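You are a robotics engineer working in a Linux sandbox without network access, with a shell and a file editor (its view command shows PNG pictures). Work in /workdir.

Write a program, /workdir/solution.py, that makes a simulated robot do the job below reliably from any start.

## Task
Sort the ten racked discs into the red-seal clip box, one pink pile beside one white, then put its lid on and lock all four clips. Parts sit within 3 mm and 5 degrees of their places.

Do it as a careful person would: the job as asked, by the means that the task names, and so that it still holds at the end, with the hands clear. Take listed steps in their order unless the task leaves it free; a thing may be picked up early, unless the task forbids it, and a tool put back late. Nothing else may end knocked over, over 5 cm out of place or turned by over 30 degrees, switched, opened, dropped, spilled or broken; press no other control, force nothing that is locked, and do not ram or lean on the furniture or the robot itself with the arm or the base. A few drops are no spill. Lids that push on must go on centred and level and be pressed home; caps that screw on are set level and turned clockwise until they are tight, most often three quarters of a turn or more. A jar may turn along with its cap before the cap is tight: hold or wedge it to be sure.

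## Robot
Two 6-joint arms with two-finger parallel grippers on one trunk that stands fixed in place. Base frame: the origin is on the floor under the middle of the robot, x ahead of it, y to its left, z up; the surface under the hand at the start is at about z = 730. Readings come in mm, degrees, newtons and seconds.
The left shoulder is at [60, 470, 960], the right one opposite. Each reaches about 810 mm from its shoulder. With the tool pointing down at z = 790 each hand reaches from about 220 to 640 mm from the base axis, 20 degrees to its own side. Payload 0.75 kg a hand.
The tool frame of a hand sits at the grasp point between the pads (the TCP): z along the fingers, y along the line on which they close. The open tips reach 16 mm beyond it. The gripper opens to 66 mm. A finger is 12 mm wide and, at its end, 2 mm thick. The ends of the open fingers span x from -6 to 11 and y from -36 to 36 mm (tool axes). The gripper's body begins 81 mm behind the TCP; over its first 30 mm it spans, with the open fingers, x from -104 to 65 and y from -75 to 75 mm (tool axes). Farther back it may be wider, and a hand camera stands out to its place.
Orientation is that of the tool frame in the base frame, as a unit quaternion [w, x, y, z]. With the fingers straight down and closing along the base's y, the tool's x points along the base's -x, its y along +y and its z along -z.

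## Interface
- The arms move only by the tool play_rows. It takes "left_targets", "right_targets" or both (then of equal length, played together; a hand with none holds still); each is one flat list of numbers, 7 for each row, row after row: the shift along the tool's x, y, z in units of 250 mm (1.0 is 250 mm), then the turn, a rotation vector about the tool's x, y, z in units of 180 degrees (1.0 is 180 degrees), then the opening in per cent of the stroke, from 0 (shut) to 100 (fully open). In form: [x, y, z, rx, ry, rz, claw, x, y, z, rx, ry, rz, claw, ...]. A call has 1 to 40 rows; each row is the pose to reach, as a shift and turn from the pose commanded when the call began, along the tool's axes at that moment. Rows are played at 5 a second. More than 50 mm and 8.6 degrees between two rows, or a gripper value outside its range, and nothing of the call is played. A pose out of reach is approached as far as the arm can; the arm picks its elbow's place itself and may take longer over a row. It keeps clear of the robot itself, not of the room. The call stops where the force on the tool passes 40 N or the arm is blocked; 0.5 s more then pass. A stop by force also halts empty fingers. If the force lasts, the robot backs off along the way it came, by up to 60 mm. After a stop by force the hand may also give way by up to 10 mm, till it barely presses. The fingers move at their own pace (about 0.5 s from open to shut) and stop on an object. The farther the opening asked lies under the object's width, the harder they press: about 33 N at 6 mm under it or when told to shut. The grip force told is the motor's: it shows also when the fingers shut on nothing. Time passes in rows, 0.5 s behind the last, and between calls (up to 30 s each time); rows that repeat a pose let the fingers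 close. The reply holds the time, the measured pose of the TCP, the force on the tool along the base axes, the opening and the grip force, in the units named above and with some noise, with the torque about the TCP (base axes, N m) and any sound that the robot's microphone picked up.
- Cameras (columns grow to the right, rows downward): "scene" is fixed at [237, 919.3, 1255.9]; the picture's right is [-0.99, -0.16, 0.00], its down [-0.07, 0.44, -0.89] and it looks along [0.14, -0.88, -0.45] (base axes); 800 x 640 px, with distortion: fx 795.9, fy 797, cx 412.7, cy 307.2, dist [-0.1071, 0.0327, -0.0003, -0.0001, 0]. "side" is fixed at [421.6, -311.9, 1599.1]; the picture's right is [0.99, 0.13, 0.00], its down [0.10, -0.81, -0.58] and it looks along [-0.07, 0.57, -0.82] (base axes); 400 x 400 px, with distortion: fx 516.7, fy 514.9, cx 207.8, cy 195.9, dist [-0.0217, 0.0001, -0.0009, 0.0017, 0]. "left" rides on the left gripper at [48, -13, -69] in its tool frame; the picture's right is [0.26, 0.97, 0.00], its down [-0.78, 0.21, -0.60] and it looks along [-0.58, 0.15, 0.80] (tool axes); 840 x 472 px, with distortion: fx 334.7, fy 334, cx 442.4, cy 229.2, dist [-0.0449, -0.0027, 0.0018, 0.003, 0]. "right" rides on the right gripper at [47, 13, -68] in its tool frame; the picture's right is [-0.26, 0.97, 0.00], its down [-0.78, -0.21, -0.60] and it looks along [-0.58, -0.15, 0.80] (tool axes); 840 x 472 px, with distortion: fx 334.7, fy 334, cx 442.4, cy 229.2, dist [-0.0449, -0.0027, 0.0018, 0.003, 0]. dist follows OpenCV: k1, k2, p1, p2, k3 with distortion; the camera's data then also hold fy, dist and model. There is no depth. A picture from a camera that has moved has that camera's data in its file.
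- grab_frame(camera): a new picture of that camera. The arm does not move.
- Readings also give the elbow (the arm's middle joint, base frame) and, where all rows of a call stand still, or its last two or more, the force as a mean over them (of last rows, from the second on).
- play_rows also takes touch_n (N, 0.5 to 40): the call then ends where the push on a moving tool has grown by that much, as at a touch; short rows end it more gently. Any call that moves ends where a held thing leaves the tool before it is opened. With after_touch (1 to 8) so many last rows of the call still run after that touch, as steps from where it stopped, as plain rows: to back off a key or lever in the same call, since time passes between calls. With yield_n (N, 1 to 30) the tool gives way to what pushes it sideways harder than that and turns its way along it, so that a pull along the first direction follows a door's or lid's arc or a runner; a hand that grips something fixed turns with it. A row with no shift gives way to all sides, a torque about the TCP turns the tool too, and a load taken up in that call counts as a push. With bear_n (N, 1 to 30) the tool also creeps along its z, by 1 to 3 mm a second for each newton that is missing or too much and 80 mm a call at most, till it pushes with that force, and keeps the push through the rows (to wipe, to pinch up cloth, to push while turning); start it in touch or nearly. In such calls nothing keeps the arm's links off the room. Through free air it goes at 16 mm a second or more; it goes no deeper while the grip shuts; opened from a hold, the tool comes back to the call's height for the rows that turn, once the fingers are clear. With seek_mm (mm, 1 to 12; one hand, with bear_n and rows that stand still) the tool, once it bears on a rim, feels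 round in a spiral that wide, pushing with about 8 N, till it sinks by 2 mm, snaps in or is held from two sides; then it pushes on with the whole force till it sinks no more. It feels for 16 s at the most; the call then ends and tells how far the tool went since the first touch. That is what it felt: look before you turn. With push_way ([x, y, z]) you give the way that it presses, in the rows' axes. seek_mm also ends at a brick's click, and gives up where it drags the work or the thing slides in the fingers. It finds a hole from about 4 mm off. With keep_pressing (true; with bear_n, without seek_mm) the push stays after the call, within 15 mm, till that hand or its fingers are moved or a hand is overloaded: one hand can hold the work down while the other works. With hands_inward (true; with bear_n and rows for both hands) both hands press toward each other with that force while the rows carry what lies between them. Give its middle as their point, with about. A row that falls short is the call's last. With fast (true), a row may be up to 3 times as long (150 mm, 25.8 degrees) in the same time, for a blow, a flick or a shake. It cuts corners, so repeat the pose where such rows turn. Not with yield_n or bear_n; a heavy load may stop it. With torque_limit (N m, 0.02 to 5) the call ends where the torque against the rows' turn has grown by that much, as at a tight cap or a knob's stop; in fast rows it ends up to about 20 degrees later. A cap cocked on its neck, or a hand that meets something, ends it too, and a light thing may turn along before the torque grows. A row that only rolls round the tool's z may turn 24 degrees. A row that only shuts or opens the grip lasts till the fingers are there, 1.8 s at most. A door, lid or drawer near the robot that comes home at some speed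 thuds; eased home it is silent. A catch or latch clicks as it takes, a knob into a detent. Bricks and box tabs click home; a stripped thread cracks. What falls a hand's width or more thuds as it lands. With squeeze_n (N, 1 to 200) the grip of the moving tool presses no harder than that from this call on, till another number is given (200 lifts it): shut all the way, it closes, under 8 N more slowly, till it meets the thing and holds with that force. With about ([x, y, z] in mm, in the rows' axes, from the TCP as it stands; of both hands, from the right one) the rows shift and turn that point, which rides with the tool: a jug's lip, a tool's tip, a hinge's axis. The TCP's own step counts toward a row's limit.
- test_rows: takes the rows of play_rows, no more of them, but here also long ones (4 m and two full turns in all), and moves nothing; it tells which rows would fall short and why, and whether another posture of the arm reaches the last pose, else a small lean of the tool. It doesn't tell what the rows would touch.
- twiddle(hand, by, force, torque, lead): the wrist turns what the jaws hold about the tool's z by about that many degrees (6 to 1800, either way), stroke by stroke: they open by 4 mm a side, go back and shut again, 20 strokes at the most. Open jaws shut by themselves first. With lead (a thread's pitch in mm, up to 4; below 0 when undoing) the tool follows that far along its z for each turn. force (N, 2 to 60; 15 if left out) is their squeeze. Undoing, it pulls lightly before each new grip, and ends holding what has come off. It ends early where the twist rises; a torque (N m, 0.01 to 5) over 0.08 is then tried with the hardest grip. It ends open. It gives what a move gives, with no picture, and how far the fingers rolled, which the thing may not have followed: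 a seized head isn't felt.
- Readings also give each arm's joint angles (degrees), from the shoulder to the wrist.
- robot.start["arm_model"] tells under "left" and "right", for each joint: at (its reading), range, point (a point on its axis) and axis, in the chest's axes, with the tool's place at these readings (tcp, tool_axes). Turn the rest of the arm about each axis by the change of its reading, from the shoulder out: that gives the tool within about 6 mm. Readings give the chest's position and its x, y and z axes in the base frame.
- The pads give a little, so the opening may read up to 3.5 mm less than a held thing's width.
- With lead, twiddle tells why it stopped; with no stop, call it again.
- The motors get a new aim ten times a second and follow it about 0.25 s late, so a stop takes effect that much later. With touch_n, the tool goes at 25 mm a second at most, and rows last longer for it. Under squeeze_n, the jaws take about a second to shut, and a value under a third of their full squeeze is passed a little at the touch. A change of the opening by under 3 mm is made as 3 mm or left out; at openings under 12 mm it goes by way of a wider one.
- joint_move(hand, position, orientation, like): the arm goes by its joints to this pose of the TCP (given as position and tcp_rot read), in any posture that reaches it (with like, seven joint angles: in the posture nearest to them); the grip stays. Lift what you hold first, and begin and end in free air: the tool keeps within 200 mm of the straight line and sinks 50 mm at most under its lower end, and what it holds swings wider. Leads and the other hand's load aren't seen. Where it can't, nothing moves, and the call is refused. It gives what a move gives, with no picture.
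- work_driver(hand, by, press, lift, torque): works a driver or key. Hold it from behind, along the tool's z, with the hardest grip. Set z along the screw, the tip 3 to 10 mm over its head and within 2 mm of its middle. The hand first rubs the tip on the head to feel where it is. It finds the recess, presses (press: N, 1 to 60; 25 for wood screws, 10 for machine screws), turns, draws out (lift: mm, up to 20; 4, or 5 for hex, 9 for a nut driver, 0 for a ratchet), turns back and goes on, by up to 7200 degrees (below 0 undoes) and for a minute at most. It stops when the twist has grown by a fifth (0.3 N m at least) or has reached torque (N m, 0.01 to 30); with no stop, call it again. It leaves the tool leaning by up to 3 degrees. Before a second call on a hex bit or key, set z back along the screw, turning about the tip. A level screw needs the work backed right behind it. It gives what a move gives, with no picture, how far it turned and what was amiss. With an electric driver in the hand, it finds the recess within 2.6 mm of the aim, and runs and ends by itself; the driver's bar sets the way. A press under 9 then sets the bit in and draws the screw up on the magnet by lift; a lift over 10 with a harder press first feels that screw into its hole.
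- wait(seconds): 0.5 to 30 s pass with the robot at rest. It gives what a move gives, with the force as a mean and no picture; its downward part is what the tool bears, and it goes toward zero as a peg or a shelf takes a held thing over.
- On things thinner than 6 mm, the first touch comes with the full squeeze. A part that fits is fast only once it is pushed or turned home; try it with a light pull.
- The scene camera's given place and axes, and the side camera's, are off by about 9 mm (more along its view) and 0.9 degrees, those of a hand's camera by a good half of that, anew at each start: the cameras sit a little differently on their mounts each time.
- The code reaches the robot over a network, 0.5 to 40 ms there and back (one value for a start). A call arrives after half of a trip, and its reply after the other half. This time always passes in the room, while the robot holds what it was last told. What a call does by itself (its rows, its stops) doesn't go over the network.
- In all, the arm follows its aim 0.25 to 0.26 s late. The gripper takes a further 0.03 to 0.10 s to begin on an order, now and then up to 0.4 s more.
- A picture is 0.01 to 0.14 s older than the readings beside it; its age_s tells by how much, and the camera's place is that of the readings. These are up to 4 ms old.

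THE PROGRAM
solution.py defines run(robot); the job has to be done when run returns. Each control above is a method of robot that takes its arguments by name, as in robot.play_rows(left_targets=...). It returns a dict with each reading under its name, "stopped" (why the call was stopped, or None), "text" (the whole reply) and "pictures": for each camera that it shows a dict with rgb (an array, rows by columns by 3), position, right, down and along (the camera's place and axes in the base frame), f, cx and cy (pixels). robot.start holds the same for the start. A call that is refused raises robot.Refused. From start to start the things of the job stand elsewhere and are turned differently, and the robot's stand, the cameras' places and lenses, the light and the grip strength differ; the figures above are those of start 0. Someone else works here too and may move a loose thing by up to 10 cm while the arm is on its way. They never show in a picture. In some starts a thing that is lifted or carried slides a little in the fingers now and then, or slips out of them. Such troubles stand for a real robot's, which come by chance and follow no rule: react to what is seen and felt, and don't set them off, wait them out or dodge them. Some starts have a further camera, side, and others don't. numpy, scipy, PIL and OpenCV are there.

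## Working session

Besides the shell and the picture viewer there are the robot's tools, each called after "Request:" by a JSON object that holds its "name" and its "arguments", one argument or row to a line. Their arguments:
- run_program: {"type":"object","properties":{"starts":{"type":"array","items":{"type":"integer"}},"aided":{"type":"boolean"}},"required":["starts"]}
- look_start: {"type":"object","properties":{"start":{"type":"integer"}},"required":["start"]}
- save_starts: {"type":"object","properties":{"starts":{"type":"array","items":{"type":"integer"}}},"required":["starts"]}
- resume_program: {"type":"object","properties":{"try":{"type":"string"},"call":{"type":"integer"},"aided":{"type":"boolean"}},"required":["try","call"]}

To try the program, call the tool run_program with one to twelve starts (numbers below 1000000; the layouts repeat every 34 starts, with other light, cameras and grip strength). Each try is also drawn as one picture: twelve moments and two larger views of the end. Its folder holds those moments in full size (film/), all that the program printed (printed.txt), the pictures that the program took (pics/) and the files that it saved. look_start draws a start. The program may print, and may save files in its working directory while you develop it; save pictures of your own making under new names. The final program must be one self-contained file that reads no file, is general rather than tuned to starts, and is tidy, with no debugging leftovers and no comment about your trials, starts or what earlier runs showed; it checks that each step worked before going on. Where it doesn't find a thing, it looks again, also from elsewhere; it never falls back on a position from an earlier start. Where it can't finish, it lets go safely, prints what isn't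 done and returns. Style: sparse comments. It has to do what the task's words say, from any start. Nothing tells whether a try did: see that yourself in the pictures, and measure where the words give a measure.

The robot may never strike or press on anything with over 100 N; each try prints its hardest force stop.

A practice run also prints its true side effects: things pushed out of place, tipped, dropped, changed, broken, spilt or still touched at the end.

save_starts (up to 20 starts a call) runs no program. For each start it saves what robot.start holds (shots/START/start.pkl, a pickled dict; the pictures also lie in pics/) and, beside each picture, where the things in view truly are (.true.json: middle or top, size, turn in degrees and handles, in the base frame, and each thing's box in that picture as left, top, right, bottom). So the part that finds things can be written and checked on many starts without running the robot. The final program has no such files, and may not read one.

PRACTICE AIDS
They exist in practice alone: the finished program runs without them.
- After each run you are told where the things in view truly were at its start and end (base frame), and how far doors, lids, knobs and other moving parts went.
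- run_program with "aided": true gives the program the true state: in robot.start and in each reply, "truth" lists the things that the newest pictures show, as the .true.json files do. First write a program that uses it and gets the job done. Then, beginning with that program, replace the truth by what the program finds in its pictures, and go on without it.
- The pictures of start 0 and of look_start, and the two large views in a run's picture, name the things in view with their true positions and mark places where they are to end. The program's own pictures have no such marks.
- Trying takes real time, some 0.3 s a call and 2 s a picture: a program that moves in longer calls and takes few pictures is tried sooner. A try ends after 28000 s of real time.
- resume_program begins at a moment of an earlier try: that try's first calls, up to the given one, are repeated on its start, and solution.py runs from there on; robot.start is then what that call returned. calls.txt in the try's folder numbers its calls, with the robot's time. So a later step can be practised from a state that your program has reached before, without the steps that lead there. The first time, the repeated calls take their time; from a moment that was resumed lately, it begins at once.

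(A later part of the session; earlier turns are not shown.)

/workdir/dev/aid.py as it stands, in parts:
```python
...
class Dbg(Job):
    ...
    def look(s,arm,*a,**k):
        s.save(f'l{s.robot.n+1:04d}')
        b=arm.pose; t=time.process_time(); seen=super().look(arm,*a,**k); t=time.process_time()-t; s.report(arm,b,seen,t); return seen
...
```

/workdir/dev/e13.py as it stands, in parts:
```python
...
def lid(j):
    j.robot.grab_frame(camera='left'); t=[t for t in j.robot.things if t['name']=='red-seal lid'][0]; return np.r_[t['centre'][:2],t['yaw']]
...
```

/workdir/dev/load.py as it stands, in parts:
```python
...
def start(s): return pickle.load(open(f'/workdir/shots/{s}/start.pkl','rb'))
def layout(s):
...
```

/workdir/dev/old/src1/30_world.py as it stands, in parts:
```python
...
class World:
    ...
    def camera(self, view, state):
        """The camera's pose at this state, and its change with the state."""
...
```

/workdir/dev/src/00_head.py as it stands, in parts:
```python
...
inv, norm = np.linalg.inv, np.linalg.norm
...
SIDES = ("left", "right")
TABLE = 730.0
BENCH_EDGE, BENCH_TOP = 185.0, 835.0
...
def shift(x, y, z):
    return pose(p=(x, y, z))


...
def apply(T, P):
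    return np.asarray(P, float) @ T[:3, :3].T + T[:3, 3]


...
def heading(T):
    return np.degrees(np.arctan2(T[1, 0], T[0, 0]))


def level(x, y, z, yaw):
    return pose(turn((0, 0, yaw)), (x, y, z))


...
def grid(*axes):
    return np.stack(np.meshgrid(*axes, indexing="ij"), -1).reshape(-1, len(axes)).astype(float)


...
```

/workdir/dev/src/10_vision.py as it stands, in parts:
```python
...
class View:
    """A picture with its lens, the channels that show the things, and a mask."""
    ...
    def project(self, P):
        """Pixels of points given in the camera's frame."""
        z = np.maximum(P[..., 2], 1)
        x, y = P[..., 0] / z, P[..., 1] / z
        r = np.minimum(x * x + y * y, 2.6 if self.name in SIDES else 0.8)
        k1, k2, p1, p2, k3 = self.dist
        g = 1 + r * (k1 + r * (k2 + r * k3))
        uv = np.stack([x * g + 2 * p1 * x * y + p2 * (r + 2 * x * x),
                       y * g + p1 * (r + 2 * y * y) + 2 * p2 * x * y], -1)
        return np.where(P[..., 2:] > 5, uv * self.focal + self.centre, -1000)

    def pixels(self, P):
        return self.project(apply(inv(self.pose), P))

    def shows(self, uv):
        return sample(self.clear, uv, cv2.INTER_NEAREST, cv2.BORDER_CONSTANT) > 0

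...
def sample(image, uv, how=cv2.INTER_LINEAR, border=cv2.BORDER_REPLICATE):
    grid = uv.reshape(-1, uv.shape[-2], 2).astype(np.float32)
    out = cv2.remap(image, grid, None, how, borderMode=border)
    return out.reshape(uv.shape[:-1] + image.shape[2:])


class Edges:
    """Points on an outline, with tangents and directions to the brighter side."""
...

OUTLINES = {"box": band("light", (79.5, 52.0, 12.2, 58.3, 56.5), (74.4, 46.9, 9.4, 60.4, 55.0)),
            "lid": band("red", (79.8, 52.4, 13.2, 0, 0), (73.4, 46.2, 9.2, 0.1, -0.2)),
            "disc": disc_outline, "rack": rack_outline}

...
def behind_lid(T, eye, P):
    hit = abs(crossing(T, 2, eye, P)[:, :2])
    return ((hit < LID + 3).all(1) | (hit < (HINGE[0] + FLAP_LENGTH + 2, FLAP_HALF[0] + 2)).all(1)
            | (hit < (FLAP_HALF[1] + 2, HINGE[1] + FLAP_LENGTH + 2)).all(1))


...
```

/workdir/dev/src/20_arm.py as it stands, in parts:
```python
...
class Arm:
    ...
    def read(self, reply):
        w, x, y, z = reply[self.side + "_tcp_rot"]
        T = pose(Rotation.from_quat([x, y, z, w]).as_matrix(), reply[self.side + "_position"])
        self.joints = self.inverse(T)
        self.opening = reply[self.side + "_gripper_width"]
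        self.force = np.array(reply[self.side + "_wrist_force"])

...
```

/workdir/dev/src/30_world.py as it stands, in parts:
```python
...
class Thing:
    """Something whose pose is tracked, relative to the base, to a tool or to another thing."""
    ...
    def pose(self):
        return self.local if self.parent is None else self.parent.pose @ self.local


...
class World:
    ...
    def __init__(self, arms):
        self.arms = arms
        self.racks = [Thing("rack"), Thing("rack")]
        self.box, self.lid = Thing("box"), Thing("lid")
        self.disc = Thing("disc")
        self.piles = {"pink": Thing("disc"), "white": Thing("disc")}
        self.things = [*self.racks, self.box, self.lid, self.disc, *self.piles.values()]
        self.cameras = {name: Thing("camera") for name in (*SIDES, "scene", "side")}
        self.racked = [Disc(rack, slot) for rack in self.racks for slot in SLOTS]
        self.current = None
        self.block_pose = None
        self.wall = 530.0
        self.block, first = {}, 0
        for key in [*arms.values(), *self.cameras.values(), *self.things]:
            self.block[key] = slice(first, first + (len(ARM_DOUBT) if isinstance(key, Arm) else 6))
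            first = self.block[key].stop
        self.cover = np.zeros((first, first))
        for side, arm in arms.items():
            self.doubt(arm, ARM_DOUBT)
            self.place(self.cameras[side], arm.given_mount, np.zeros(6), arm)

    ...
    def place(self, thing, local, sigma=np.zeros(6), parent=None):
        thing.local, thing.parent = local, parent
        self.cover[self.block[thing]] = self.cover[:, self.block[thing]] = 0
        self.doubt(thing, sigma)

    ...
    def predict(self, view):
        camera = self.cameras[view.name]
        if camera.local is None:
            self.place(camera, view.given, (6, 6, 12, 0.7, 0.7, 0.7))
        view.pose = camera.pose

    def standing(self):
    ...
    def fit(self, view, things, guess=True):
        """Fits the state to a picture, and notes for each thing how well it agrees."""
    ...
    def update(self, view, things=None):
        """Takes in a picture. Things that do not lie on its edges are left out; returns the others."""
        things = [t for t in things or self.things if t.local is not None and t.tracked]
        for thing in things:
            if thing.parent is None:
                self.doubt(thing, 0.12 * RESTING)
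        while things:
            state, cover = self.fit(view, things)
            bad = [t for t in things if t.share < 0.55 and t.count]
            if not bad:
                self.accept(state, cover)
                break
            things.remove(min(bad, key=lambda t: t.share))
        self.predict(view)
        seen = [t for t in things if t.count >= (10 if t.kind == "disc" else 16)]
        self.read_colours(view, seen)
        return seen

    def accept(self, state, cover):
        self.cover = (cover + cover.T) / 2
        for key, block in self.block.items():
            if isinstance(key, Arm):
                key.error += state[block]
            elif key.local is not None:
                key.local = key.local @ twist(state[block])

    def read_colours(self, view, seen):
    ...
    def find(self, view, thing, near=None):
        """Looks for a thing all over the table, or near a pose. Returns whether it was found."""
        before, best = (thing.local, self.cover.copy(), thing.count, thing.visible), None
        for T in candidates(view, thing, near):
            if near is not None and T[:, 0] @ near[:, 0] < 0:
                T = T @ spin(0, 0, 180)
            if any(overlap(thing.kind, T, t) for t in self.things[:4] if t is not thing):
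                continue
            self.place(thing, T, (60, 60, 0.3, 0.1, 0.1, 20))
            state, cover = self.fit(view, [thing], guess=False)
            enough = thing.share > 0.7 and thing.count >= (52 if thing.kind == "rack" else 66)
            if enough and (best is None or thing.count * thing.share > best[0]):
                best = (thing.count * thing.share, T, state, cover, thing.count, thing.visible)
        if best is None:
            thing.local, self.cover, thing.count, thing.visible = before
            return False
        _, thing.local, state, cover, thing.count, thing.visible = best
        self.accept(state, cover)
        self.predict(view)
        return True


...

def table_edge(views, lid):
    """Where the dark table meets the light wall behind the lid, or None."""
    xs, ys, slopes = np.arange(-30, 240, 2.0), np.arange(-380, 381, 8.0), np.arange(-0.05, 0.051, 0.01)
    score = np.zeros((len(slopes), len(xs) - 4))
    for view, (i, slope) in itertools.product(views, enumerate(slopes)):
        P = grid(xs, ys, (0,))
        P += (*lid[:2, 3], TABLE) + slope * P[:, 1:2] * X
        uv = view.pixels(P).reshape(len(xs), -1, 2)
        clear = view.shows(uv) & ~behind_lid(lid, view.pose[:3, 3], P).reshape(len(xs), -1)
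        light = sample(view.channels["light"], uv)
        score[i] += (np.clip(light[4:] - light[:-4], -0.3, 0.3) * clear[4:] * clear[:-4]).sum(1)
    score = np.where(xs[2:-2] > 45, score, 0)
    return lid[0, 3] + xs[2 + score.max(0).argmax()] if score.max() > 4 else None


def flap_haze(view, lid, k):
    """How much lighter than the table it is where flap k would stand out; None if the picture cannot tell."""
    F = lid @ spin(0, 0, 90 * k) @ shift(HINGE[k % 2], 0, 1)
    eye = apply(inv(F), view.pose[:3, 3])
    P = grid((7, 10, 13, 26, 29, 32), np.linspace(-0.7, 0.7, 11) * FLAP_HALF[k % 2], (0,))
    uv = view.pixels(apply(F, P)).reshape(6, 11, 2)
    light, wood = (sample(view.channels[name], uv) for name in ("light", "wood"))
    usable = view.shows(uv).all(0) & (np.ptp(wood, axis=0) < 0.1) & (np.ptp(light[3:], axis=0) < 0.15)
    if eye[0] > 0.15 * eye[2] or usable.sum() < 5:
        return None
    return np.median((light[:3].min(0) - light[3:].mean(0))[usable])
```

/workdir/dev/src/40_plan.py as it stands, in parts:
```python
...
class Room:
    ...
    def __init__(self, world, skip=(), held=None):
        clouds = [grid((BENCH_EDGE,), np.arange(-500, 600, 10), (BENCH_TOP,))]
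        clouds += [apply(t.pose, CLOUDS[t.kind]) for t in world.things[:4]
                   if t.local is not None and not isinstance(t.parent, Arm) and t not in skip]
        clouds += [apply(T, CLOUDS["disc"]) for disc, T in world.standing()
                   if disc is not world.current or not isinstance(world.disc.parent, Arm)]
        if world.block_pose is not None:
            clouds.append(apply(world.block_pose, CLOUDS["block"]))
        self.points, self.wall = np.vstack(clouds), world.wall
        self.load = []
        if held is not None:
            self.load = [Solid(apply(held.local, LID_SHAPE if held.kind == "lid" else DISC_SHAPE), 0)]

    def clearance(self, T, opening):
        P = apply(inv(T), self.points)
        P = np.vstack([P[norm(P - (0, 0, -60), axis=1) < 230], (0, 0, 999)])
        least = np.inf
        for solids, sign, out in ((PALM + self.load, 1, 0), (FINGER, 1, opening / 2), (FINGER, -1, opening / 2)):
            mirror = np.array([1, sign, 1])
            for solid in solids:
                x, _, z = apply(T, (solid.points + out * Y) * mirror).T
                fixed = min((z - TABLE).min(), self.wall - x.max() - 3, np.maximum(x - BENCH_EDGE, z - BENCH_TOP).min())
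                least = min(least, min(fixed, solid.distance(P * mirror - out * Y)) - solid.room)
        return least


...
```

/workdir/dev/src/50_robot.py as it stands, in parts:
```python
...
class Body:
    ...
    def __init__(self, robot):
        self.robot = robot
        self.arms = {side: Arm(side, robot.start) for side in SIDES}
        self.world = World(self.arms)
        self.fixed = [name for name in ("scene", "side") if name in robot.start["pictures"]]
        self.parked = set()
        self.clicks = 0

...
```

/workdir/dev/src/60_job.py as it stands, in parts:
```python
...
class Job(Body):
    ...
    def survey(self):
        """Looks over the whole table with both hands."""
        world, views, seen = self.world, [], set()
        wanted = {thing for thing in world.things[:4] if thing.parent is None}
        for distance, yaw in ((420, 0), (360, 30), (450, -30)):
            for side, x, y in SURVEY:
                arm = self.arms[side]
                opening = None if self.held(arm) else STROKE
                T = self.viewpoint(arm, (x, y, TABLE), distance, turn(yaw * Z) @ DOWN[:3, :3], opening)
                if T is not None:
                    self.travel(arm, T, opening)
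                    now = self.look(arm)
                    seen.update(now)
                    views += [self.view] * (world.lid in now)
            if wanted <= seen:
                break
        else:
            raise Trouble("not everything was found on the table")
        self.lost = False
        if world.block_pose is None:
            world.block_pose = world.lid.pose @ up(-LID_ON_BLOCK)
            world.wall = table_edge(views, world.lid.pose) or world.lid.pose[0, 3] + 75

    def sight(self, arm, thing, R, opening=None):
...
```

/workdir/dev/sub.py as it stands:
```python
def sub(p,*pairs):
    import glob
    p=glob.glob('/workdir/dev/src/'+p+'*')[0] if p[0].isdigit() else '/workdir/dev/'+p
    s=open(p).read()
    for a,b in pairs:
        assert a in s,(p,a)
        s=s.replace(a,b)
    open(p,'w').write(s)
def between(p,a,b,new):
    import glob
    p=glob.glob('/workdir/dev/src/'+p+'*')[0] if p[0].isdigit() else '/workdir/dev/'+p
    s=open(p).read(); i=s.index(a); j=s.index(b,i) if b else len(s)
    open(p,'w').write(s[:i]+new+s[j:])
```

```bash
cd /workdir; sed -n 301,560p dev/src/60_job.py
```

```text
            centre = level(360, y, 930, 90 + yaw)
            gives = [(0, [T], T) for T in (centre @ spin(0, 60 * sign, 0) @ spin(0, 0, flip) @ DOWN @ inv(held)
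                                           for flip in (0, 180))]
            takes = [(0, [G, G @ up(-70)], G) for G in (disc_grip(centre, 0, -60 * sign),
                                                        disc_grip(centre, 180, 60 * sign))]
            give, take = choose(giver, room, gives, 26), choose(taker, room, takes, 30)
            if give and take:
                choices.append((give[0] + take[0], give[1], take[1]))
        if not choices:
            raise Trouble("the hands cannot meet")
        _, give, take = min(choices, key=lambda choice: choice[0])
        grip = inv(give @ world.disc.local) @ take
        self.travel(giver, give)
        self.look(giver)

        def goal(back):
            return world.disc.pose @ grip @ up(-back)

        self.go(taker, goal(70), 30)
        self.look(taker)
        self.approach(taker, goal, (30, 0), [world.disc])
        self.take_disc(taker)
        self.grip(giver, 26)
        self.straight(giver, giver.pose @ up(-60), step=12)
        self.look(taker)

    def lay_disc(self):
        world = self.world
        arm, colour = world.disc.parent, world.current.colour
        best = self.plan_lay(arm, colour, world.disc.local)
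        if not best:
            return self.hand_over(arm)

        def goal(height=75):
            return disc_release(world.box.pose @ self.pile_frame(colour), height, *best[1]) @ inv(world.disc.local)

        self.arrive(arm, goal, world.box)
        if world.current.colour != colour:
            return
        self.approach(arm, goal, (20, 0))
        R = arm.pose[:3, :3]
        self.grip(arm, 9, 2)
        world.drop_disc()
        pile = world.box.pose @ self.pile_frame(colour)
        rise = DISC_PITCH * (max(self.counts.values()) - self.counts[colour])
        world.place(world.piles[colour], self.pile_frame(colour) @ up(DISC_T / 2) @ spin(90, 0, 0),
                    (3, 0.2, 3, 0.2, 0.01, 0.2), world.box)
        self.counts[colour] += 1
        slopes = np.linspace(74 - best[1][1], np.degrees(np.arcsin((13 + rise) / (2 * DISC_R))), 6)
        self.straight(arm, *[letting_down(pile, slope, *best[1]) for slope in slopes], step=6, opening=LOWERING)
        back = arm.pose @ up(-14)
        self.straight(arm, back, step=5, rest=0)
        self.straight(arm, up(60) @ back, step=20)
        self.sight(arm, world.box, R, STROKE)

    # Lid

    def lid_seat(self, half_turn):
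        return self.world.box.pose @ spin(0, 0, half_turn) @ up(LID_ON_BOX)

    def lid_misfit(self):
        """How far the lid's highest corner lies above its seat."""
        corners = grid((-1, 1), (-1, 1), (0,)) * (*LID - 5, 1)
        return apply(self.world.lid.pose, corners)[:, 2].max() - TABLE - LID_ON_BOX

    def plan_seating(self, arm, room, held):
        corner, options = np.sign(apply(inv(held), TIP)[:2]), []
        for half_turn in (0, 180):
            low, high = (self.lid_seat(half_turn) @ hooked(corner, h, 0) @ inv(held) for h in (3, 20))
            options.append((0, [low, high, up(35) @ high], (half_turn, corner)))
        return choose(arm, room, options, PINCHING)

    def plan_lid(self, arm):
        world, options = self.world, []
        rooms = Room(world, [world.lid, world.box]), Room(world, [world.lid])
        for plan in itertools.product((1, -1), (1, -1), (90, -90), range(-30, 31, 10)):
            grip = lid_grip(*plan)
            cost = abs(plan[3]) / 3 + 8 * (inv(grip)[1, 3] * arm.given_mount[1, 3] > 0)
            G = world.lid.pose @ grip
            pick = choose(arm, rooms[int(world.lid.height < TABLE + BOX[2])], [(cost, [G, up(50) @ G], 0)], PINCHING)
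            lay = pick and self.plan_seating(arm, rooms[0], inv(grip))
            if lay:
                options.append((pick[0] + lay[0], arm, plan))
        return options

    def pick_lid(self):
        world = self.world
        options = [option for arm in self.arms.values() for option in self.plan_lid(arm)]
        if not options:
            raise Trouble("no arm reaches both the lid and the box")
        _, arm, plan = min(options, key=lambda option: option[0])

        def goal(height=50):
            return up(height) @ world.lid.pose @ lid_grip(*plan)

        self.arrive(arm, goal, world.lid, PINCHING)
        self.approach(arm, goal, (24, 9), [world.lid])
        for height in (5, 2, 0):
            self.nudge(arm, goal(height), within=0.3, tries=1)
        self.send(arm, [arm.command] * 6, [23, 20, 17, 0, 0, 0])
        if not 8 < arm.opening < 20:
            self.grip(arm, PINCHING)
            raise Trouble("the fingers missed the lid's ridge")
        self.lid_slides(arm)
        world.box.tracked = True
        self.straight(arm, up(15) @ arm.pose, step=4, rest=0)
        self.straight(arm, up(40) @ arm.pose, step=10, rest=2)
        self.look(arm)

    def lid_slides(self, arm):
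        """The lid is in the fingers, and may have turned about the pinch."""
        world = self.world
        local = inv(arm.pose) @ world.lid.pose
        world.place(world.lid, local, (0.3,) * 6, arm)
        A = adjoint(shift(*-TIP) @ local)
        world.cover[world.block[world.lid], world.block[world.lid]] += A @ np.diag(np.square((1.5, 0.8, 0.6, 4, 4, 3))) @ A.T

    def lay_lid(self):
        """Hooks the lid's far corner over the rim, draws it back against the box and lets the rest down."""
        world = self.world
        arm = world.lid.parent
        best = self.plan_seating(arm, Room(world, [world.box]), world.lid.local)
        if not best:
            raise Trouble("the box is out of the arm's reach")
        half_turn, corner = best[1]

        def goal(lift, height=20, pull=-3.5):
            return up(lift) @ self.lid_seat(half_turn) @ hooked(corner, height, pull) @ inv(world.lid.local)

        before = world.box.pose
        self.sight(arm, world.box, goal(0, 3)[:3, :3])
        if gap(before, world.box.pose)[0] > 10:
            raise Trouble("the box has moved")
        self.travel(arm, goal(35))
        self.look(arm)
        self.approach(arm, goal, (16,), [world.lid])
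        for stage in ((8, 20, -3.5), (0, 20, -3.5), (0, 20, 3), (0, 12, 3.7), (0, 7, 4.2), (0, 3, 4.5)):
            self.straight(arm, goal(*stage), step=3)
            self.nudge(arm, goal(*stage), within=0.8, tries=1)
        self.grip(arm, PINCHING - 2)
        world.place(world.lid, self.lid_seat(half_turn) @ shift(*3.5 * corner, 1), (3, 3, 3, 2, 2, 2))
        world.doubt(world.box, 4 * RESTING)
        world.lid.height, world.box.tracked = TABLE + LID_ON_BOX, False
        for pile in world.piles.values():
            pile.tracked = False
        self.straight(arm, up(40) @ arm.pose, step=8)
        for yaw in (0, 60):
            self.sight(arm, world.lid, turn(yaw * Z) @ arm.pose[:3, :3], STROKE)
        if self.lid_misfit() > 1.8:
            raise Trouble("the lid is not seated")
        self.lid_on = True
        world.place(world.lid, level(*world.lid.pose[:2, 3], world.lid.height, heading(world.lid.pose)), RESTING)
        world.place(world.box, up(-LID_ON_BOX), parent=world.lid)

    # Clips

    def plan_clips(self):
        """Ways to lock the open clips, as (cost, arm, clip, plan)."""
        world, choices = self.world, []
        L, room = world.lid.pose, Room(world, [world.lid, world.box])
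        for arm, k in itertools.product(self.arms.values(), self.open_clips):
            spread, options = FLAP_HALF[k % 2] - 22, []
            for plan in itertools.product((-48, -38), (0, -spread, spread), (90, -90), range(-40, 41, 10)):
                (first, wide), (last, narrow) = (straddle(k, outer, *plan) for outer in (FLAP_ARC[0], FLAP_ARC[-1]))
                cost = (48 + plan[0]) / 10 + abs(plan[1]) / 8 + abs(plan[3]) / 5
                options.append((cost, [L @ last, L @ first, up(45) @ L @ first], plan))
            best = choose(arm, room, options, (50, 62, 62))
            if best and self.open_clips[k] < CLIP_TRIES:
                choices.append((best[0] + 4 * (arm is not self.last) + 20 * self.open_clips[k], arm, k, best[1]))
        return choices

    def shift_box(self):
        """Slides the box a little, by both fingertips on its lid, to where a clip can be reached."""
        world, start = self.world, self.world.lid.pose
        for move in ((12, 0), (22, 0), (12, 18), (12, -18), (32, 0), (-15, 0)):
            world.lid.local = shift(*move, 0) @ start
            choices = self.plan_clips()
            world.lid.local = start
            if choices:
                break
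        else:
            raise Trouble("no arm reaches a clip")
        move, room, choices = np.r_[move, 0] * (1 + 4 / norm(move)), Room(world, [world.lid, world.box]), []
        for arm in self.arms.values():
            grips = [spin(0, 0, yaw) @ up(-2) @ DOWN @ shift(*-TIP) for yaw in range(0, 360, 30)]
            best = choose(arm, room, [(0, [start @ G, shift(*move) @ start @ G, up(45) @ start @ G], G) for G in grips], 40)
            choices += [(*best, arm)] if best else []
        if not choices:
            raise Trouble("no arm reaches the box")
        _, grip, arm = min(choices, key=lambda choice: choice[0])
        self.arrive(arm, lambda: up(45) @ world.lid.pose @ grip, world.lid, 40)
        self.straight(arm, world.lid.pose @ grip, step=6)
        force = -10 * Z + 4 * unit(move)
        commands = [arm.bearing(shift(*share * move) @ world.lid.pose @ grip, force) for share in np.linspace(0, 1, 10)]
        self.push(arm, commands, [40] * len(commands))
        self.straight(arm, up(45) @ arm.pose, step=9)
        world.place(world.lid, shift(*move) @ start, 6 * RESTING)
        self.sight(arm, world.lid, arm.pose[:3, :3])

    def squeeze_flap(self, arm, k, plan):
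        """One finger holds the lid down while the other folds the flap and squeezes it. Returns whether it clicked."""
        L, clicks = self.world.lid.pose, self.clicks
        outward = (L @ spin(0, 0, 90 * k))[:3, 0]

        def stage(outer, inner, press):
            grip, width = straddle(k, outer, inner, *plan[1:])
            return arm.bearing(L @ grip, -press * (Z + (12 - outer[0]) / 90 * outward)), width

        commands, widths = zip(*(stage(outer, plan[0], press) for outer, press in
                                 zip(FLAP_ARC[:1] * 2 + FLAP_ARC, (5, 10, 14, 17, 20, 20, 20, 20))))
        with contextlib.suppress(Trouble):
            self.push(arm, commands + commands[-1:] * 3, [*widths, *widths[-1] - np.array([3, 6, 6])])
            for depth, press in ((20, 22), (21.5, 24), (22.5, 25)):
                if self.clicks == clicks:
                    inner = 2 - np.sqrt(max(arm.opening, 32) ** 2 - (depth - 2) ** 2)
                    command = stage((2, -depth), inner, press)[0]
                    self.push(arm, [(arm.command + command) / 2] + [command] * 2, [arm.opening - 6.5] * 3)
        self.push(arm, [arm.command] * 2, [arm.opening + 6] * 2)
        self.straight(arm, arm.pose @ up(-45), step=9)
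        return self.clicks > clicks

    def lock_clip(self):
        world, choices = self.world, self.plan_clips()
        if not choices:
            return self.shift_box()
        _, arm, k, plan = min(choices, key=lambda choice: choice[0])
        self.last = arm
        grip, width = straddle(k, FLAP_ARC[0], *plan)

        def goal(height=45):
            return up(height) @ world.lid.pose @ grip

        self.arrive(arm, goal, world.lid, width)
        self.approach(arm, goal, (24,), [world.lid])
        self.straight(arm, goal(0), step=4)
        self.open_clips[k] += 1
        world.doubt(world.lid, 4 * RESTING)
        if not self.squeeze_flap(arm, k, plan):
            raise Trouble("a clip did not click")
        del self.open_clips[k]
        self.look(arm)

    def inspect(self):
        """Looks down on the box to see that no flap has sprung open again."""
        world, arm, hazes = self.world, self.last, {k: [] for k in range(4)}
        for yaw in (0, 60, -60, 120, -120):
            self.sight(arm, world.lid, turn(yaw * Z) @ DOWN[:3, :3], STROKE)
            for k, seen in hazes.items():
                haze = flap_haze(self.view, world.lid.pose, k)
                seen += [] if haze is None else [haze]
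            if min(map(len, hazes.values())) >= 2:
                break
        self.open_clips = {k: 0 for k, seen in hazes.items() if seen and np.median(seen) > 0.18}
        self.inspected = not self.open_clips


def run(robot):
    Job(robot).work()
```

```bash
cd /workdir; cat dev/mk.sh; for f in aid clipaid full e8 smoke; do echo "== $f"; cat dev/$f.py; done; cat dev/lg.sh; cat dev/sub.py; cat dev/t_plan.py | head -50
```

```text
#!/bin/bash
cd /workdir; cat dev/src/*.py dev/aid.py dev/clipaid.py dev/$1.py > solution.py
== aid


import re,pickle,time,sys,types,os,traceback
np.set_printoptions(precision=1,suppress=True,linewidth=200)
_m=types.ModuleType('sol'); sys.modules['sol']=_m
def _register():
    for _n,_c in list(globals().items()):
        if isinstance(_c,type) and _c.__module__ in(__name__,'sol','builtins') and _n in('Arm','World','Thing','Disc','Job','Dbg','E','View','Trouble'):
            _c.__module__='sol'; setattr(_m,_n,_c)
_log=open('log.txt','w',buffering=1)
def log(*a): print(*a,file=_log)
def truth(rep):
    t=rep.get('truth',[]); return t['things'] if isinstance(t,dict) else t
class Proxy:
    def __init__(s,r,n=0): s._r=r; s.n=n; s.t=0; s.pic=0; s.reply=r.start; s.things=[]; s.known={re.sub(r'[-\d.]+','',l)[:25] for l in r.start['text'].split('\n')}
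    def __getattr__(s,k):
        a=getattr(s._r,k)
        if k in('start','Refused'): return a
        def call(*x,**kw):
            s.n+=1; rep=a(*x,**kw); s.reply=rep; s.t=rep.get("time_s",s.t)
            if k=='grab_frame': s.things=truth(rep); s.pic+=1
            extra=[l[:200] for l in rep['text'].split('\n') if 'heard' in l or re.sub(r'[-\d.]+','',l)[:25] not in s.known]
            s.known|={re.sub(r'[-\d.]+','',l)[:25] for l in extra}
            if extra or rep['stopped']: log(f'   #{s.n}',k,rep['stopped'],extra)
            return rep
        return call
def mark(view,world,name,seen=()):
    im=(255*(np.clip(view.rgb[:,:,::-1],0,255)/255.)**.7).astype(np.uint8).copy()
    for t in world.things:
        if t.local is None or not t.tracked: continue
        uv=view.pixels(apply(t.pose,world.outline(view,t).points))
        for p in uv[view.shows(uv)] if len(uv) else ():
            if abs(p).max()<2000: cv2.circle(im,(int(p[0]*16),int(p[1]*16)),12,(0,255,0) if t in seen else (0,0,255),-1,cv2.LINE_AA,4)
    cv2.imwrite(name+'.jpg',im,[1,88])
def perr(T,t): return np.r_[T[:2,3]-t['centre'][:2],(heading(T)-t['yaw']+90)%180-90]
class Done(Exception): pass
class Dbg(Job):
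    def lid_misfit(s):
        m=super().lid_misfit(); log('  misfit',np.round(m,1),untwist(inv(s.world.box.pose)@s.world.lid.pose),[(t['centre'],t['yaw'],t['tilt']) for t in s.robot.things if t['name'].startswith('red-seal')]); return m
    most=7; stop_at=None
    def names(s):
        w=s.world; return {w.racks[0]:'r0',w.racks[1]:'r1',w.box:'box',w.lid:'lid',w.disc:'disc',w.piles['pink']:'P',w.piles['white']:'W'}
    def save(s,name):
        r=s.robot; s.robot=None; v=s.__dict__.pop('view',None); s.pic=r.pic; s.truth=r.things; _register(); pickle.dump(s,open(name+'.pkl','wb')); s.robot=r; s.view=v
    def look(s,arm,*a,**k):
        s.save(f'l{s.robot.n+1:04d}')
        b=arm.pose; t=time.process_time(); seen=super().look(arm,*a,**k); t=time.process_time()-t; s.report(arm,b,seen,t); return seen
    def report(s,arm,b,seen,t):
        w=s.world; n=s.robot.n; mark(s.view,w,f'v{n:04d}',seen); N=s.names()
        o=f'  #{n} {arm.side[0]} t{t:.1f} o{arm.opening:.1f} corr{arm.pose[:3,3]-b[:3,3]} '+' '.join(f"{'' if x in seen else '!'}{N[x]}:{x.count}/{x.visible}" for x in w.things if x.local is not None and x.tracked and (x.visible>=10 or x in seen))
        for x,nm in((w.box,'red-seal clip box'),(w.lid,'red-seal lid')):
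            for tr in s.robot.things:
                if tr['name']==nm and x.local is not None and x in seen: o+=f' E{N[x]}{perr(x.pose,tr)}'
        if isinstance(w.disc.parent,Arm): o+=f' held{untwist(w.disc.local)[:4]}'
        B=s.true_box()
        if isinstance(w.disc.parent,Arm) and B is not None and norm(w.disc.pose[:2,3]-B[:2,3])<100:
            e=(inv(w.box.pose)@w.disc.pose)[:3,3]; ds=[apply(inv(B),t['centre']) for t in s.robot.things if t['name']=='greeting disc']
            if ds: o+=f' inbox{e} err{e-min(ds,key=lambda d:norm(d-e))}'
        if isinstance(w.lid.parent,Arm): o+=f' heldlid{w.lid.local[:3,3]} tilt{np.degrees(w.lid.pose[2,:2])}'
        log(o)
    def next_step(s):
        f=super().next_step()
        if f is None: return None
        if f.__name__==s.stop_at: s.save(f's{s.robot.n:04d}'); log('stop',s.robot.n); raise Done()
        def step():
            r=s.robot; s.save(f's{r.n:04d}')
            w=s.world
            log(f'== #{r.n} {f.__name__} t={r.t:.0f} wall={w.wall:.0f}',' '.join(f'{d.red/max(d.weight,1):.2f}' for d in w.racked+[w.current]*bool(w.current)))
            try: f()
            except Trouble as e:
                log('TROUBLE',e); s.nt=getattr(s,'nt',0)+1
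                if s.nt>=s.most: raise Done()
                raise
            s.after(f.__name__)
        return step
    def true_box(s):
        B=[t for t in s.robot.things if t['name']=='red-seal clip box']
        if not B or s.world.box.local is None: return None
        B=level(*B[0]['centre'][:2],TABLE,B[0]['yaw'])
        return B@spin(0,0,180) if B[:,0]@s.world.box.pose[:,0]<0 else B
    def plan_lay(s,arm,colour,held):
        b=super().plan_lay(arm,colour,held)
        if s.world.disc.parent is arm: log('  plan',colour,b)
        return b
    def after(s,name):
        w=s.world; B=s.true_box()
        if name=='lay_disc' and B is not None:
            ds=[(apply(inv(B),t['centre']),t['tilt']) for t in s.robot.things if t['name']=='greeting disc']
            log('  true piles',' '.join(f'{p}'+('' if t in(0,180) else f'T{t}') for p,t in sorted(ds,key=lambda d:(d[0][0]>0,d[0][2])) if abs(p[0])<75 and abs(p[1])<50))
        if name=='lay_disc': log('  est piles',[p.local[:2,3] for p in w.piles.values() if p.local is not None])
def revive(robot,path):
    _register(); j=pickle.load(open(path,'rb')); j.robot=Proxy(robot,int(path[-8:-4])); return j
def guarded(f):
    try: f()
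    except Done: pass
    except Exception: log(traceback.format_exc()); print(traceback.format_exc()[-900:])
== clipaid
def flaps(j): return ' '.join(f"{t['name'][8:11]}{t['now']:.1f}" for t in j.robot.things if 'dot' in t['name'])
def state(j,arm,k,what):
    rep=j.robot.last
    v=j.picture(arm.side); mark(v,j.world,f'v{j.robot.n:04d}'); w=j.world
    F=inv(w.lid.pose@spin(0,0,90*k)@shift(HINGE[k%2],0,0))@arm.pose
    tips=sorted((apply(F,TIP+s*arm.opening/2*Y) for s in(1,-1)),key=lambda p:p[0])
    log(f'  #{j.robot.n}',what,f"o{arm.opening:.1f} g{rep[arm.side+'_grasp_force']:.0f} f{arm.force@(w.lid.pose@spin(0,0,90*k))[:3,:3]} in{tips[0][::2]} out{tips[1][::2]} roll{np.degrees(np.arcsin(-F[0,2])):.1f}",flaps(j),[(t['centre'],t['tilt']) for t in j.robot.things if t['name'].startswith('red-seal')])


== full
def run(robot):
    guarded(Dbg(Proxy(robot)).work)
== e8
def lidtruth(j): return [(t['centre'],t['yaw'],t['tilt']) for t in j.robot.things if t['name']=='red-seal lid']
class E(Dbg):
    skip=1
    def take(s,reply): s.robot.last=reply; super().take(reply)
    def push(s,arm,c,o):
        super().push(arm,c,o); r=s.robot.last; log(f'   #{s.robot.n} push o{arm.opening:.1f}/{o[-1]:.1f}',r.get(arm.side+'_grasp_force'),arm.force)
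    def squeeze_flap(s,arm,k,plan):
        log('   clip',arm.side,k,plan); return super().squeeze_flap(arm,k,plan)
    def after(s,name):
        if name=='lock_clip': log('   flaps',flaps(s),lidtruth(s))
    def next_step(s):
        r=s.world.racked; s.world.racked=[]
        try: return super().next_step()
        finally: s.world.racked=r
def run(robot):
    j=E(Proxy(robot)); j.stop_at=None; j.most=5; guarded(j.work)
== smoke
# smoke.py START... : runs solution.py against perfect kinematics with the vision stubbed out
import sys,os,tempfile,pickle,glob,json,numpy as np,time
L={}; exec(open('/workdir/dev/load.py').read(),L)
src=open('/workdir/solution.py').read()
class Refused(Exception): pass
def trial(s,wall=None,quiet=False):
    os.chdir(tempfile.mkdtemp()); G={'__name__':'<run_path>'}; exec(compile(src,'solution.py','exec'),G); g=type('g',(),{k:staticmethod(v) if callable(v) and not isinstance(v,type) else v for k,v in G.items() if not k.startswith('__')})
    lay=L['layout'](s); st=L['start'](s)
    class Robot:
        def __init__(r):
            r.start=dict(st); r.start.setdefault('text',''); r.Refused=Refused; r.n=0; r.rows=0; r.job=None
            r.k={h:g.Arm(h,st) for h in g.SIDES}; r.T={h:a.forward(a.joints) for h,a in r.k.items()}; r.o={h:66. for h in g.SIDES}
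        def reply(r,text=''):
            r.n+=1; o={'text':text,'stopped':None,'time_s':r.rows/5}
            for h,T in r.T.items():
                k=r.k[h]; q=k.inverse(T); assert (q>g.JOINT_LOW-12).all() and (q<g.JOINT_HIGH+8).all(),(h,q); T=k.forward(q+k.lags(q).mean(0))
                x,y,z,w=g.Rotation.from_matrix(T[:3,:3]).as_quat(); o.update({h+'_tcp_rot':[w,x,y,z],h+'_position':T[:3,3],h+'_gripper_width':r.o[h],h+'_wrist_force':[0,0,0]})
            return o
        def play_rows(r,left_targets=None,right_targets=None,**k):
            text=''
            for h,v in(('left',left_targets),('right',right_targets)):
                if v is None: continue
                v=np.reshape(v,(-1,7)); assert 1<=len(v)<=40; r.rows+=len(v)+2.5; Ts=[r.T[h]]+[r.T[h]@g.twist(np.r_[x[:3]*250,x[3:6]*180]) for x in v]
                for a,b in zip(Ts,Ts[1:]): d,an=g.gap(a,b); assert d<50 and an<8.6,(d,an)
                j=r.job; r.T[h]=Ts[-1]; lo=0.3 if j.world.racked and not getattr(j,'skip',0) or j.world.current else 15
                r.o[h]=max(v[-1,6]*.66,lo)
                if j.lid_on and r.T[h][2,3]<815: text='heard: click'
            return r.reply(text)
        def joint_move(r,hand,position,orientation):
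            w,x,y,z=orientation; r.T[hand]=g.pose(g.Rotation.from_quat([x,y,z,w]).as_matrix(),position); return r.reply()
        def wait(r,seconds): return r.reply()
        def grab_frame(r,camera):
            p=dict(st['pictures'][camera]); p['rgb']=p['rgb'][:40,:40]; r.n+=1; return {'pictures':{camera:p},'text':'','stopped':None}
    r=Robot(); init=g.Body.__init__
    def new_init(j,robot): init(j,robot); r.job=j
    g.Body.__init__=new_init
    def update(w,view,things=None):
        if w.lid.local is None:
            w.place(w.box,lay['box']); w.place(w.lid,lay['lid'])
            for a,b in zip(w.racks,lay['racks']): w.place(a,b)
            for i,d in enumerate(w.racked): d.weight=1; d.red=.2*(i%5 in(0,2,3))
        ts=[t for t in w.things if t.local is not None and t.tracked]
        for t in ts: t.count=t.visible=99; t.share=1
        return ts
    g.World.update=update; G['fit_mount']=lambda shots,m:(m,1); G['table_edge']=lambda v,l:wall or l[0,3]+185
    if 'mark' in G: G['mark']=lambda *a:None
    t=time.time(); G['run'](r); j=r.job
    print(s,'calls',r.n,f't={r.rows/5:.0f} cpu={time.time()-t:.0f}',j.counts,j.lid_on,list(j.open_clips),flush=True)
    return j
if __name__=='__main__':
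    for a in sys.argv[1:]:
        a=[int(x) for x in a.split(':')]; trial(*a)
#!/bin/bash
# lg.sh RUN_start FROM_PATTERN [lines]
awk "/$2/{f=1} f" /workdir/runs/$1/log.txt | grep -v "mean force\|joints allow" | sed -E 's/ (r0|r1|!r0|!r1|P|W|!P|!W):[0-9]+\/[0-9]+//g; s/ t[0-9.]+ / /; s/corr\[[^]]*\]//; s/ E(box|lid)\[[^]]*\]//g; s/\.0([],)])/\1/g; s/  +/ /g; s/wall=.*//' | cut -c1-${4:-200} | head -${3:-24}
def sub(p,*pairs):
    import glob
    p=glob.glob('/workdir/dev/src/'+p+'*')[0] if p[0].isdigit() else '/workdir/dev/'+p
    s=open(p).read()
    for a,b in pairs:
        assert a in s,(p,a)
        s=s.replace(a,b)
    open(p,'w').write(s)
def between(p,a,b,new):
    import glob
    p=glob.glob('/workdir/dev/src/'+p+'*')[0] if p[0].isdigit() else '/workdir/dev/'+p
    s=open(p).read(); i=s.index(a); j=s.index(b,i) if b else len(s)
    open(p,'w').write(s[:i]+new+s[j:])
exec(open('/workdir/dev/load.py').read())
class R: pass
def job(s):
    r=R(); r.start=start(s); j=Job(r); L=layout(s); w=j.world
    w.place(w.box,L['box']); w.place(w.lid,L['lid'])
    for a,b in zip(w.racks,L['racks']): w.place(a,b)
    w.block_pose=w.lid.pose@up(-LID_ON_BLOCK); w.wall=w.lid.pose[0,3]+185
    return j
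if __name__=='__main__':
  for s in range(34):
    t=time.time(); j=job(s); w=j.world; held=shift(*TIP+(DISC_R-BITE)*Z); room=Room(w)
    o=f'{s:2d} '
    lay={}
    for h,a in j.arms.items():
        lay[h]=[j.plan_lay(a,c,held) for c in('pink','white')]
        o+=h[0]+':'+' '.join('   -----  ' if not l else f'{l[0]:3.0f}/{l[1][0]:3d},{l[1][1]:2d}' for l in lay[h])+' '
    for d in w.racked:
        p={h:j.plan_pick(a,room,d.rack.pose@d.seat) for h,a in j.arms.items()}
        ok=[(p[h][0]+max(l[0] for l in lay[h]),h) for h in SIDES if p[h] and all(lay[h])]
        o+=f'{min(ok)[1][0]}{min(ok)[0]:<3.0f}' if ok else ('!'+''.join(h[0] for h in SIDES if p[h])).ljust(4)
    w.racked=[]
    op=[x for a in j.arms.values() for x in j.plan_lid(a)]
    b=min(op,key=lambda x:x[0]) if op else None
    print(o,'lid',b and (round(b[0]),b[1].side[0],b[2]),f'{time.time()-t:.1f}s',flush=True)
```

```bash
cd /workdir; cat dev/t_wall3.py; cat dev/rep.py; cat dev/load.py; ls runs | tail -30 | tr '\n' ' '; du -sh runs; df -h . | tail -1
```

```text
exec(open('/workdir/dev/rep.py').read())
ims=[]
for run in sys.argv[1:]:
    o=run[4:]+' '
    for n in looks(run)[:12]:
        j,arm=at(run,n); w=j.world
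        if w.lid.parent is not None: break
        seen=Job.look(j,arm); v=j.view
        if w.lid.local is None: continue
        e=table_edge([v],w.lid.pose); o+=f'{e and round(e)}({v.pose[0,3]:.0f},{v.pose[2,3]-TABLE:.0f}) '
        if e and len(ims)<2 and run==sys.argv[1]:
            im=(255*(v.rgb[:,:,::-1].clip(0,255)/255)**.7).astype(np.uint8).copy()
            for x,c in((585,(0,255,0)),(e,(0,0,255))):
                for p in v.pixels(grid((x,),np.arange(-400,600,25),(TABLE,))): cv2.circle(im,(int(p[0]),int(p[1])),1,c,-1)
            ims.append(im)
    print(o)
cv2.imwrite('/workdir/dev/m.png',np.hstack(ims))
import os,tempfile
exec(open('/workdir/dev/load.py').read())
_d=os.getcwd(); os.chdir(tempfile.mkdtemp()); exec(open('/workdir/dev/aid.py').read()); os.chdir(_d); E=type('E',(Dbg,),{}); _register()
class Replay:
    def __init__(s,run,j): s.files=sorted((f for f in glob.glob(run+'/pics/*.png') if '/000_' not in f),key=lambda f:int(f.split('/')[-1].split('_')[0])); s.pic=j.pic; s.n=0; s.things=j.truth
    def grab_frame(s,camera):
        f=s.files[s.pic]; s.pic+=1; assert camera in f,f
        p=json.load(open(f[:-3]+'json')); p['rgb']=cv2.imread(f)[:,:,::-1]; s.file=f
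        return {'pictures':{camera:p}}
def folder(run): return glob.glob(f'/workdir/runs/{run}' if '_' in str(run) else f'/workdir/runs/{run:03d}_*')[0]
def at(run,n):
    run=folder(run); j=pickle.load(open(f'{run}/l{n:04d}.pkl','rb')); j.robot=Replay(run,j)
    side=j.robot.files[j.pic].split('_')[-1][:-4]
    return j,j.arms.get(side)
def step(run,n): return pickle.load(open(f'{folder(run)}/s{n:04d}.pkl','rb'))
def looks(run): return [int(f[-8:-4]) for f in sorted(glob.glob(f'{folder(run)}/l[0-9]*.pkl'))]
import glob,pickle,json,time,sys
for _f in sorted(glob.glob('/workdir/dev/src/*.py')): exec(compile(open(_f).read(),_f,'exec'))
np.set_printoptions(precision=2,suppress=True,linewidth=170)
def start(s): return pickle.load(open(f'/workdir/shots/{s}/start.pkl','rb'))
def layout(s):
    th={}
    for f in glob.glob(f'/workdir/shots/{s%34}/pics/*.true.json'):
        for t in json.load(open(f))['things']: th[(t['name'],tuple(t['centre']))]=t
    th=list(th.values()); o={}
    for k,n,z in(('box','red-seal clip box',TABLE),('lid','red-seal lid',TABLE+LID_ON_BLOCK)):
        t=[t for t in th if t['name']==n][0]; o[k]=level(*t['centre'][:2],z,t['yaw'])
    ds=[t for t in th if t['name']=='greeting disc']; ds.sort(key=lambda t:-t['centre'][1])
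    o['racks']=[level(*np.mean([t['centre'][:2] for t in g],0),TABLE,g[0]['yaw']) for g in(ds[:5],ds[5:])]
    return o
def perr(T,U): return np.r_[T[:2,3]-U[:2,3],(heading(T)-heading(U)+90)%180-90]
022_start8 023_start5 024_start5 025_start5 026_start13 026_start18 026_start3 026_start32 026_start5 026_start8 027_start5 028_start5 029_start3 030_start18 031_start32 032_start18 033_start18 034_start18 035_start18 036_start19 036_start21 036_start32 036_start5 036_start6 036_start7 037_start21 038_start21 039_start21 040_start21 041_start11 2.4G	runs
/dev/vda        252G  4.1G   78G   5% /
```

```bash
cd /workdir; cp -r dev/src dev/src_bak_ctx5; cat > /tmp/e.py <<'EOF'
exec(open('/workdir/dev/sub.py').read())
sub('10',('''OUTLINES = {"box"''','''def wall_outline(eye):
    """The wall's foot runs along y, with the dark table on its -x side."""
    P = grid((0,), np.arange(-400, 401, 8), (0,))
    return Edges("light", P, 0 * P + Y, 0 * P + X)


OUTLINES = {"box"'''),
('''"disc": disc_outline, "rack": rack_outline}''','''"disc": disc_outline, "rack": rack_outline, "wall": wall_outline}'''))
sub('30',
('''        self.things = [*self.racks, self.box, self.lid, self.disc, *self.piles.values()]
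        self.cameras = {name: Thing("camera") for name in (*SIDES, "scene", "side")}
''','''        self.wall = Thing("wall")
        self.wall.local, self.wall.tracked, self.wall_score = shift(530, 0, TABLE), False, 0
        self.loose = [*self.racks, self.box, self.lid]
        self.things = [*self.loose, self.disc, *self.piles.values(), self.wall]
        self.cameras = {side: Thing("camera") for side in SIDES}
'''),
('''        self.wall = 530.0
''',''),
('''        camera = self.cameras[view.name]
        if camera.local is None:
            self.place(camera, view.given, (6, 6, 12, 0.7, 0.7, 0.7))
        view.pose = camera.pose
''','''        view.pose = self.cameras[view.name].pose
'''),
('self.things[:4]','self.loose'),
('''        self.predict(view)
        return True


def overlap''','''        self.predict(view)
        return True

    def find_wall(self, view):
        """Takes the wall's place from this picture if it shows there better than in any before."""
        score, T = table_edge(view, self.lid.pose)
        if score > max(self.wall_score, 4):
            self.place(self.wall, T, (60, 0, 0, 0, 0, 10))
            self.accept(*self.fit(view, [self.wall], guess=False))
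            self.wall_score = score


def overlap'''))
between('30','def table_edge','def flap_haze','''def table_edge(view, lid):
    """How clearly the dark table meets the light wall behind the lid, and the frame of that edge."""
    xs, found = np.arange(42, 240, 2.0), []
    P = grid(xs, np.arange(-380, 381, 8.0), (0,))
    for yaw in np.arange(-3, 3.1, 0.5):
        T = level(*lid[:2, 3], TABLE, yaw)
        uv = view.pixels(apply(T, P)).reshape(len(xs), -1, 2)
        clear = view.shows(uv) & ~behind_lid(lid, view.pose[:3, 3], apply(T, P)).reshape(len(xs), -1)
        light = sample(view.channels["light"], uv)
        score = (np.clip(light[4:] - light[:-4], -0.3, 0.3) * clear[4:] * clear[:-4]).sum(1)
        score = np.convolve(score, np.ones(3) / 3, "same")
        found.append((score.max(), T @ shift(xs[2 + score.argmax()], 0, 0)))
    return max(found, key=lambda edge: edge[0])


''')
sub('10',('''r = np.minimum(x * x + y * y, 2.6 if self.name in SIDES else 0.8)''','''r = np.minimum(x * x + y * y, 2.6)'''))
sub('40',('world.things[:4]','world.loose'),
('''self.points, self.wall = np.vstack(clouds), world.wall''','''self.points, self.to_wall = np.vstack(clouds), -inv(world.wall.pose)[0]'''),
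('''                x, _, z = apply(T, (solid.points + out * Y) * mirror).T
                fixed = min((z - TABLE).min(), self.wall - x.max() - 3, np.maximum(x - BENCH_EDGE, z - BENCH_TOP).min())
''','''                x, y, z = apply(T, (solid.points + out * Y) * mirror).T
                wall = self.to_wall[0] * x + self.to_wall[1] * y + self.to_wall[3] - 3
                fixed = np.min([z - TABLE, wall, np.maximum(x - BENCH_EDGE, z - BENCH_TOP)])
'''))
sub('50',('''        self.fixed = [name for name in ("scene", "side") if name in robot.start["pictures"]]
''',''))
sub('60',('''        world, views, seen = self.world, [], set()
        wanted = {thing for thing in world.things[:4] if thing.parent is None}''','''        world, seen = self.world, set()
        wanted = {thing for thing in world.loose if thing.parent is None}'''),
('''                    now = self.look(arm)
                    seen.update(now)
                    views += [self.view] * (world.lid in now)
''','''                    seen.update(self.look(arm))
                    if world.block_pose is None and world.lid in seen:
                        world.find_wall(self.view)
'''),
('''            world.wall = table_edge(views, world.lid.pose) or world.lid.pose[0, 3] + 75
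''','''            if not world.wall_score:
                world.place(world.wall, shift(world.lid.pose[0, 3] + 75, 0, TABLE))
'''))
sub('aid.py',('wall={w.wall:.0f}','wall={w.wall.pose[0,3]:.0f},{w.wall.pose[1,3]:.0f},{heading(w.wall.pose):.1f},s{w.wall_score:.0f}'),
("w.piles['white']:'W'}","w.piles['white']:'W',w.wall:'wall'}"))
EOF
python3 /tmp/e.py; grep -n "things\[:4\]" dev/src/*.py dev/*.py | head
cat > dev/t_wall4.py <<'EOF'
exec(open('/workdir/dev/load.py').read())
W={}
for s in range(34):
    L=layout(s); o=[]
    for s2 in (s,s+34):
      if s2>=40: continue
      st=start(s2)
      for name in ('scene','side','left'):
        if name in st['pictures']:
            v=View(name,st['pictures'][name]); sc,T=table_edge(v,L['lid']); o.append((round(sc),round(T[0,3]),name[:2]))
    print(s,round(L['lid'][0,3]),o)
EOF
python3 dev/t_wall4.py
```

```text
dev/t_wall.py:10:        o+=f' | {name} '+' '.join(f'{t.kind[0]}{t.count}/{t.share:.1f}' for t in w.things[:4])+f' wall {e and round(e)} d={e and round(e-far)}'
0 564 [(13, 620, 'sc'), (12, 638, 'si'), (9, 636, 'le'), (14, 646, 'sc'), (13, 646, 'si'), (7, 672, 'le')]
1 547 [(12, 647, 'sc'), (14, 657, 'si'), (7, 657, 'le'), (11, 647, 'sc'), (21, 653, 'si'), (7, 645, 'le')]
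2 577 [(11, 669, 'sc'), (15, 695, 'si'), (6, 655, 'le'), (15, 683, 'sc'), (8, 695, 'si'), (7, 693, 'le')]
3 598 [(15, 712, 'sc'), (18, 698, 'si'), (6, 662, 'le'), (17, 702, 'sc'), (23, 698, 'si'), (5, 702, 'le')]
4 511 [(9, 607, 'sc'), (12, 591, 'si'), (4, 559, 'le'), (14, 585, 'sc'), (20, 591, 'si'), (6, 559, 'le')]
5 499 [(9, 611, 'sc'), (11, 577, 'si'), (8, 591, 'le'), (11, 585, 'sc'), (8, 589, 'si'), (6, 573, 'le')]
6 473 [(16, 615, 'sc'), (23, 595, 'si'), (5, 597, 'le')]
7 457 [(12, 549, 'sc'), (9, 535, 'si'), (9, 539, 'le')]
8 507 [(7, 567, 'sc'), (20, 611, 'si'), (6, 555, 'le')]
9 493 [(13, 575, 'sc'), (19, 615, 'si'), (6, 623, 'le')]
10 555 [(17, 659, 'sc'), (10, 627, 'si'), (6, 651, 'le')]
11 542 [(13, 662, 'sc'), (16, 650, 'si'), (7, 620, 'le')]
12 562 [(13, 662, 'sc'), (14, 640, 'si'), (5, 684, 'le')]
13 476 [(19, 594, 'sc'), (11, 586, 'si'), (10, 582, 'le')]
14 514 [(13, 602, 'sc'), (6, 578, 'si'), (5, 658, 'le')]
15 512 [(8, 582, 'sc'), (14, 582, 'si'), (6, 614, 'le')]
16 511 [(12, 611, 'sc'), (18, 603, 'si'), (9, 599, 'le')]
17 493 [(12, 565, 'sc'), (17, 579, 'si'), (7, 595, 'le')]
18 585 [(14, 695, 'sc'), (11, 669, 'si'), (5, 671, 'le')]
19 494 [(8, 600, 'sc'), (6, 570, 'si'), (6, 580, 'le')]
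20 487 [(11, 565, 'sc'), (7, 575, 'si'), (8, 573, 'le')]
21 489 [(12, 587, 'sc'), (12, 597, 'si'), (6, 593, 'le')]
22 489 [(16, 589, 'sc'), (12, 597, 'si'), (6, 585, 'le')]
23 481 [(14, 585, 'sc'), (24, 579, 'si'), (4, 625, 'le')]
24 484 [(14, 610, 'sc'), (6, 716, 'si'), (6, 592, 'le')]
25 503 [(11, 597, 'sc'), (7, 579, 'si'), (8, 603, 'le')]
26 513 [(12, 573, 'sc'), (9, 591, 'si'), (10, 583, 'le')]
27 573 [(13, 689, 'sc'), (16, 695, 'si'), (6, 711, 'le')]
28 530 [(10, 652, 'sc'), (15, 658, 'si'), (6, 700, 'le')]
29 585 [(18, 751, 'sc'), (9, 747, 'si'), (8, 745, 'le')]
30 558 [(13, 616, 'sc'), (16, 646, 'si'), (5, 690, 'le')]
31 505 [(13, 589, 'sc'), (9, 597, 'si'), (7, 637, 'le')]
32 450 [(17, 580, 'sc'), (17, 604, 'si'), (7, 626, 'le')]
33 496 [(11, 568, 'sc'), (11, 588, 'si'), (6, 584, 'le')]
```

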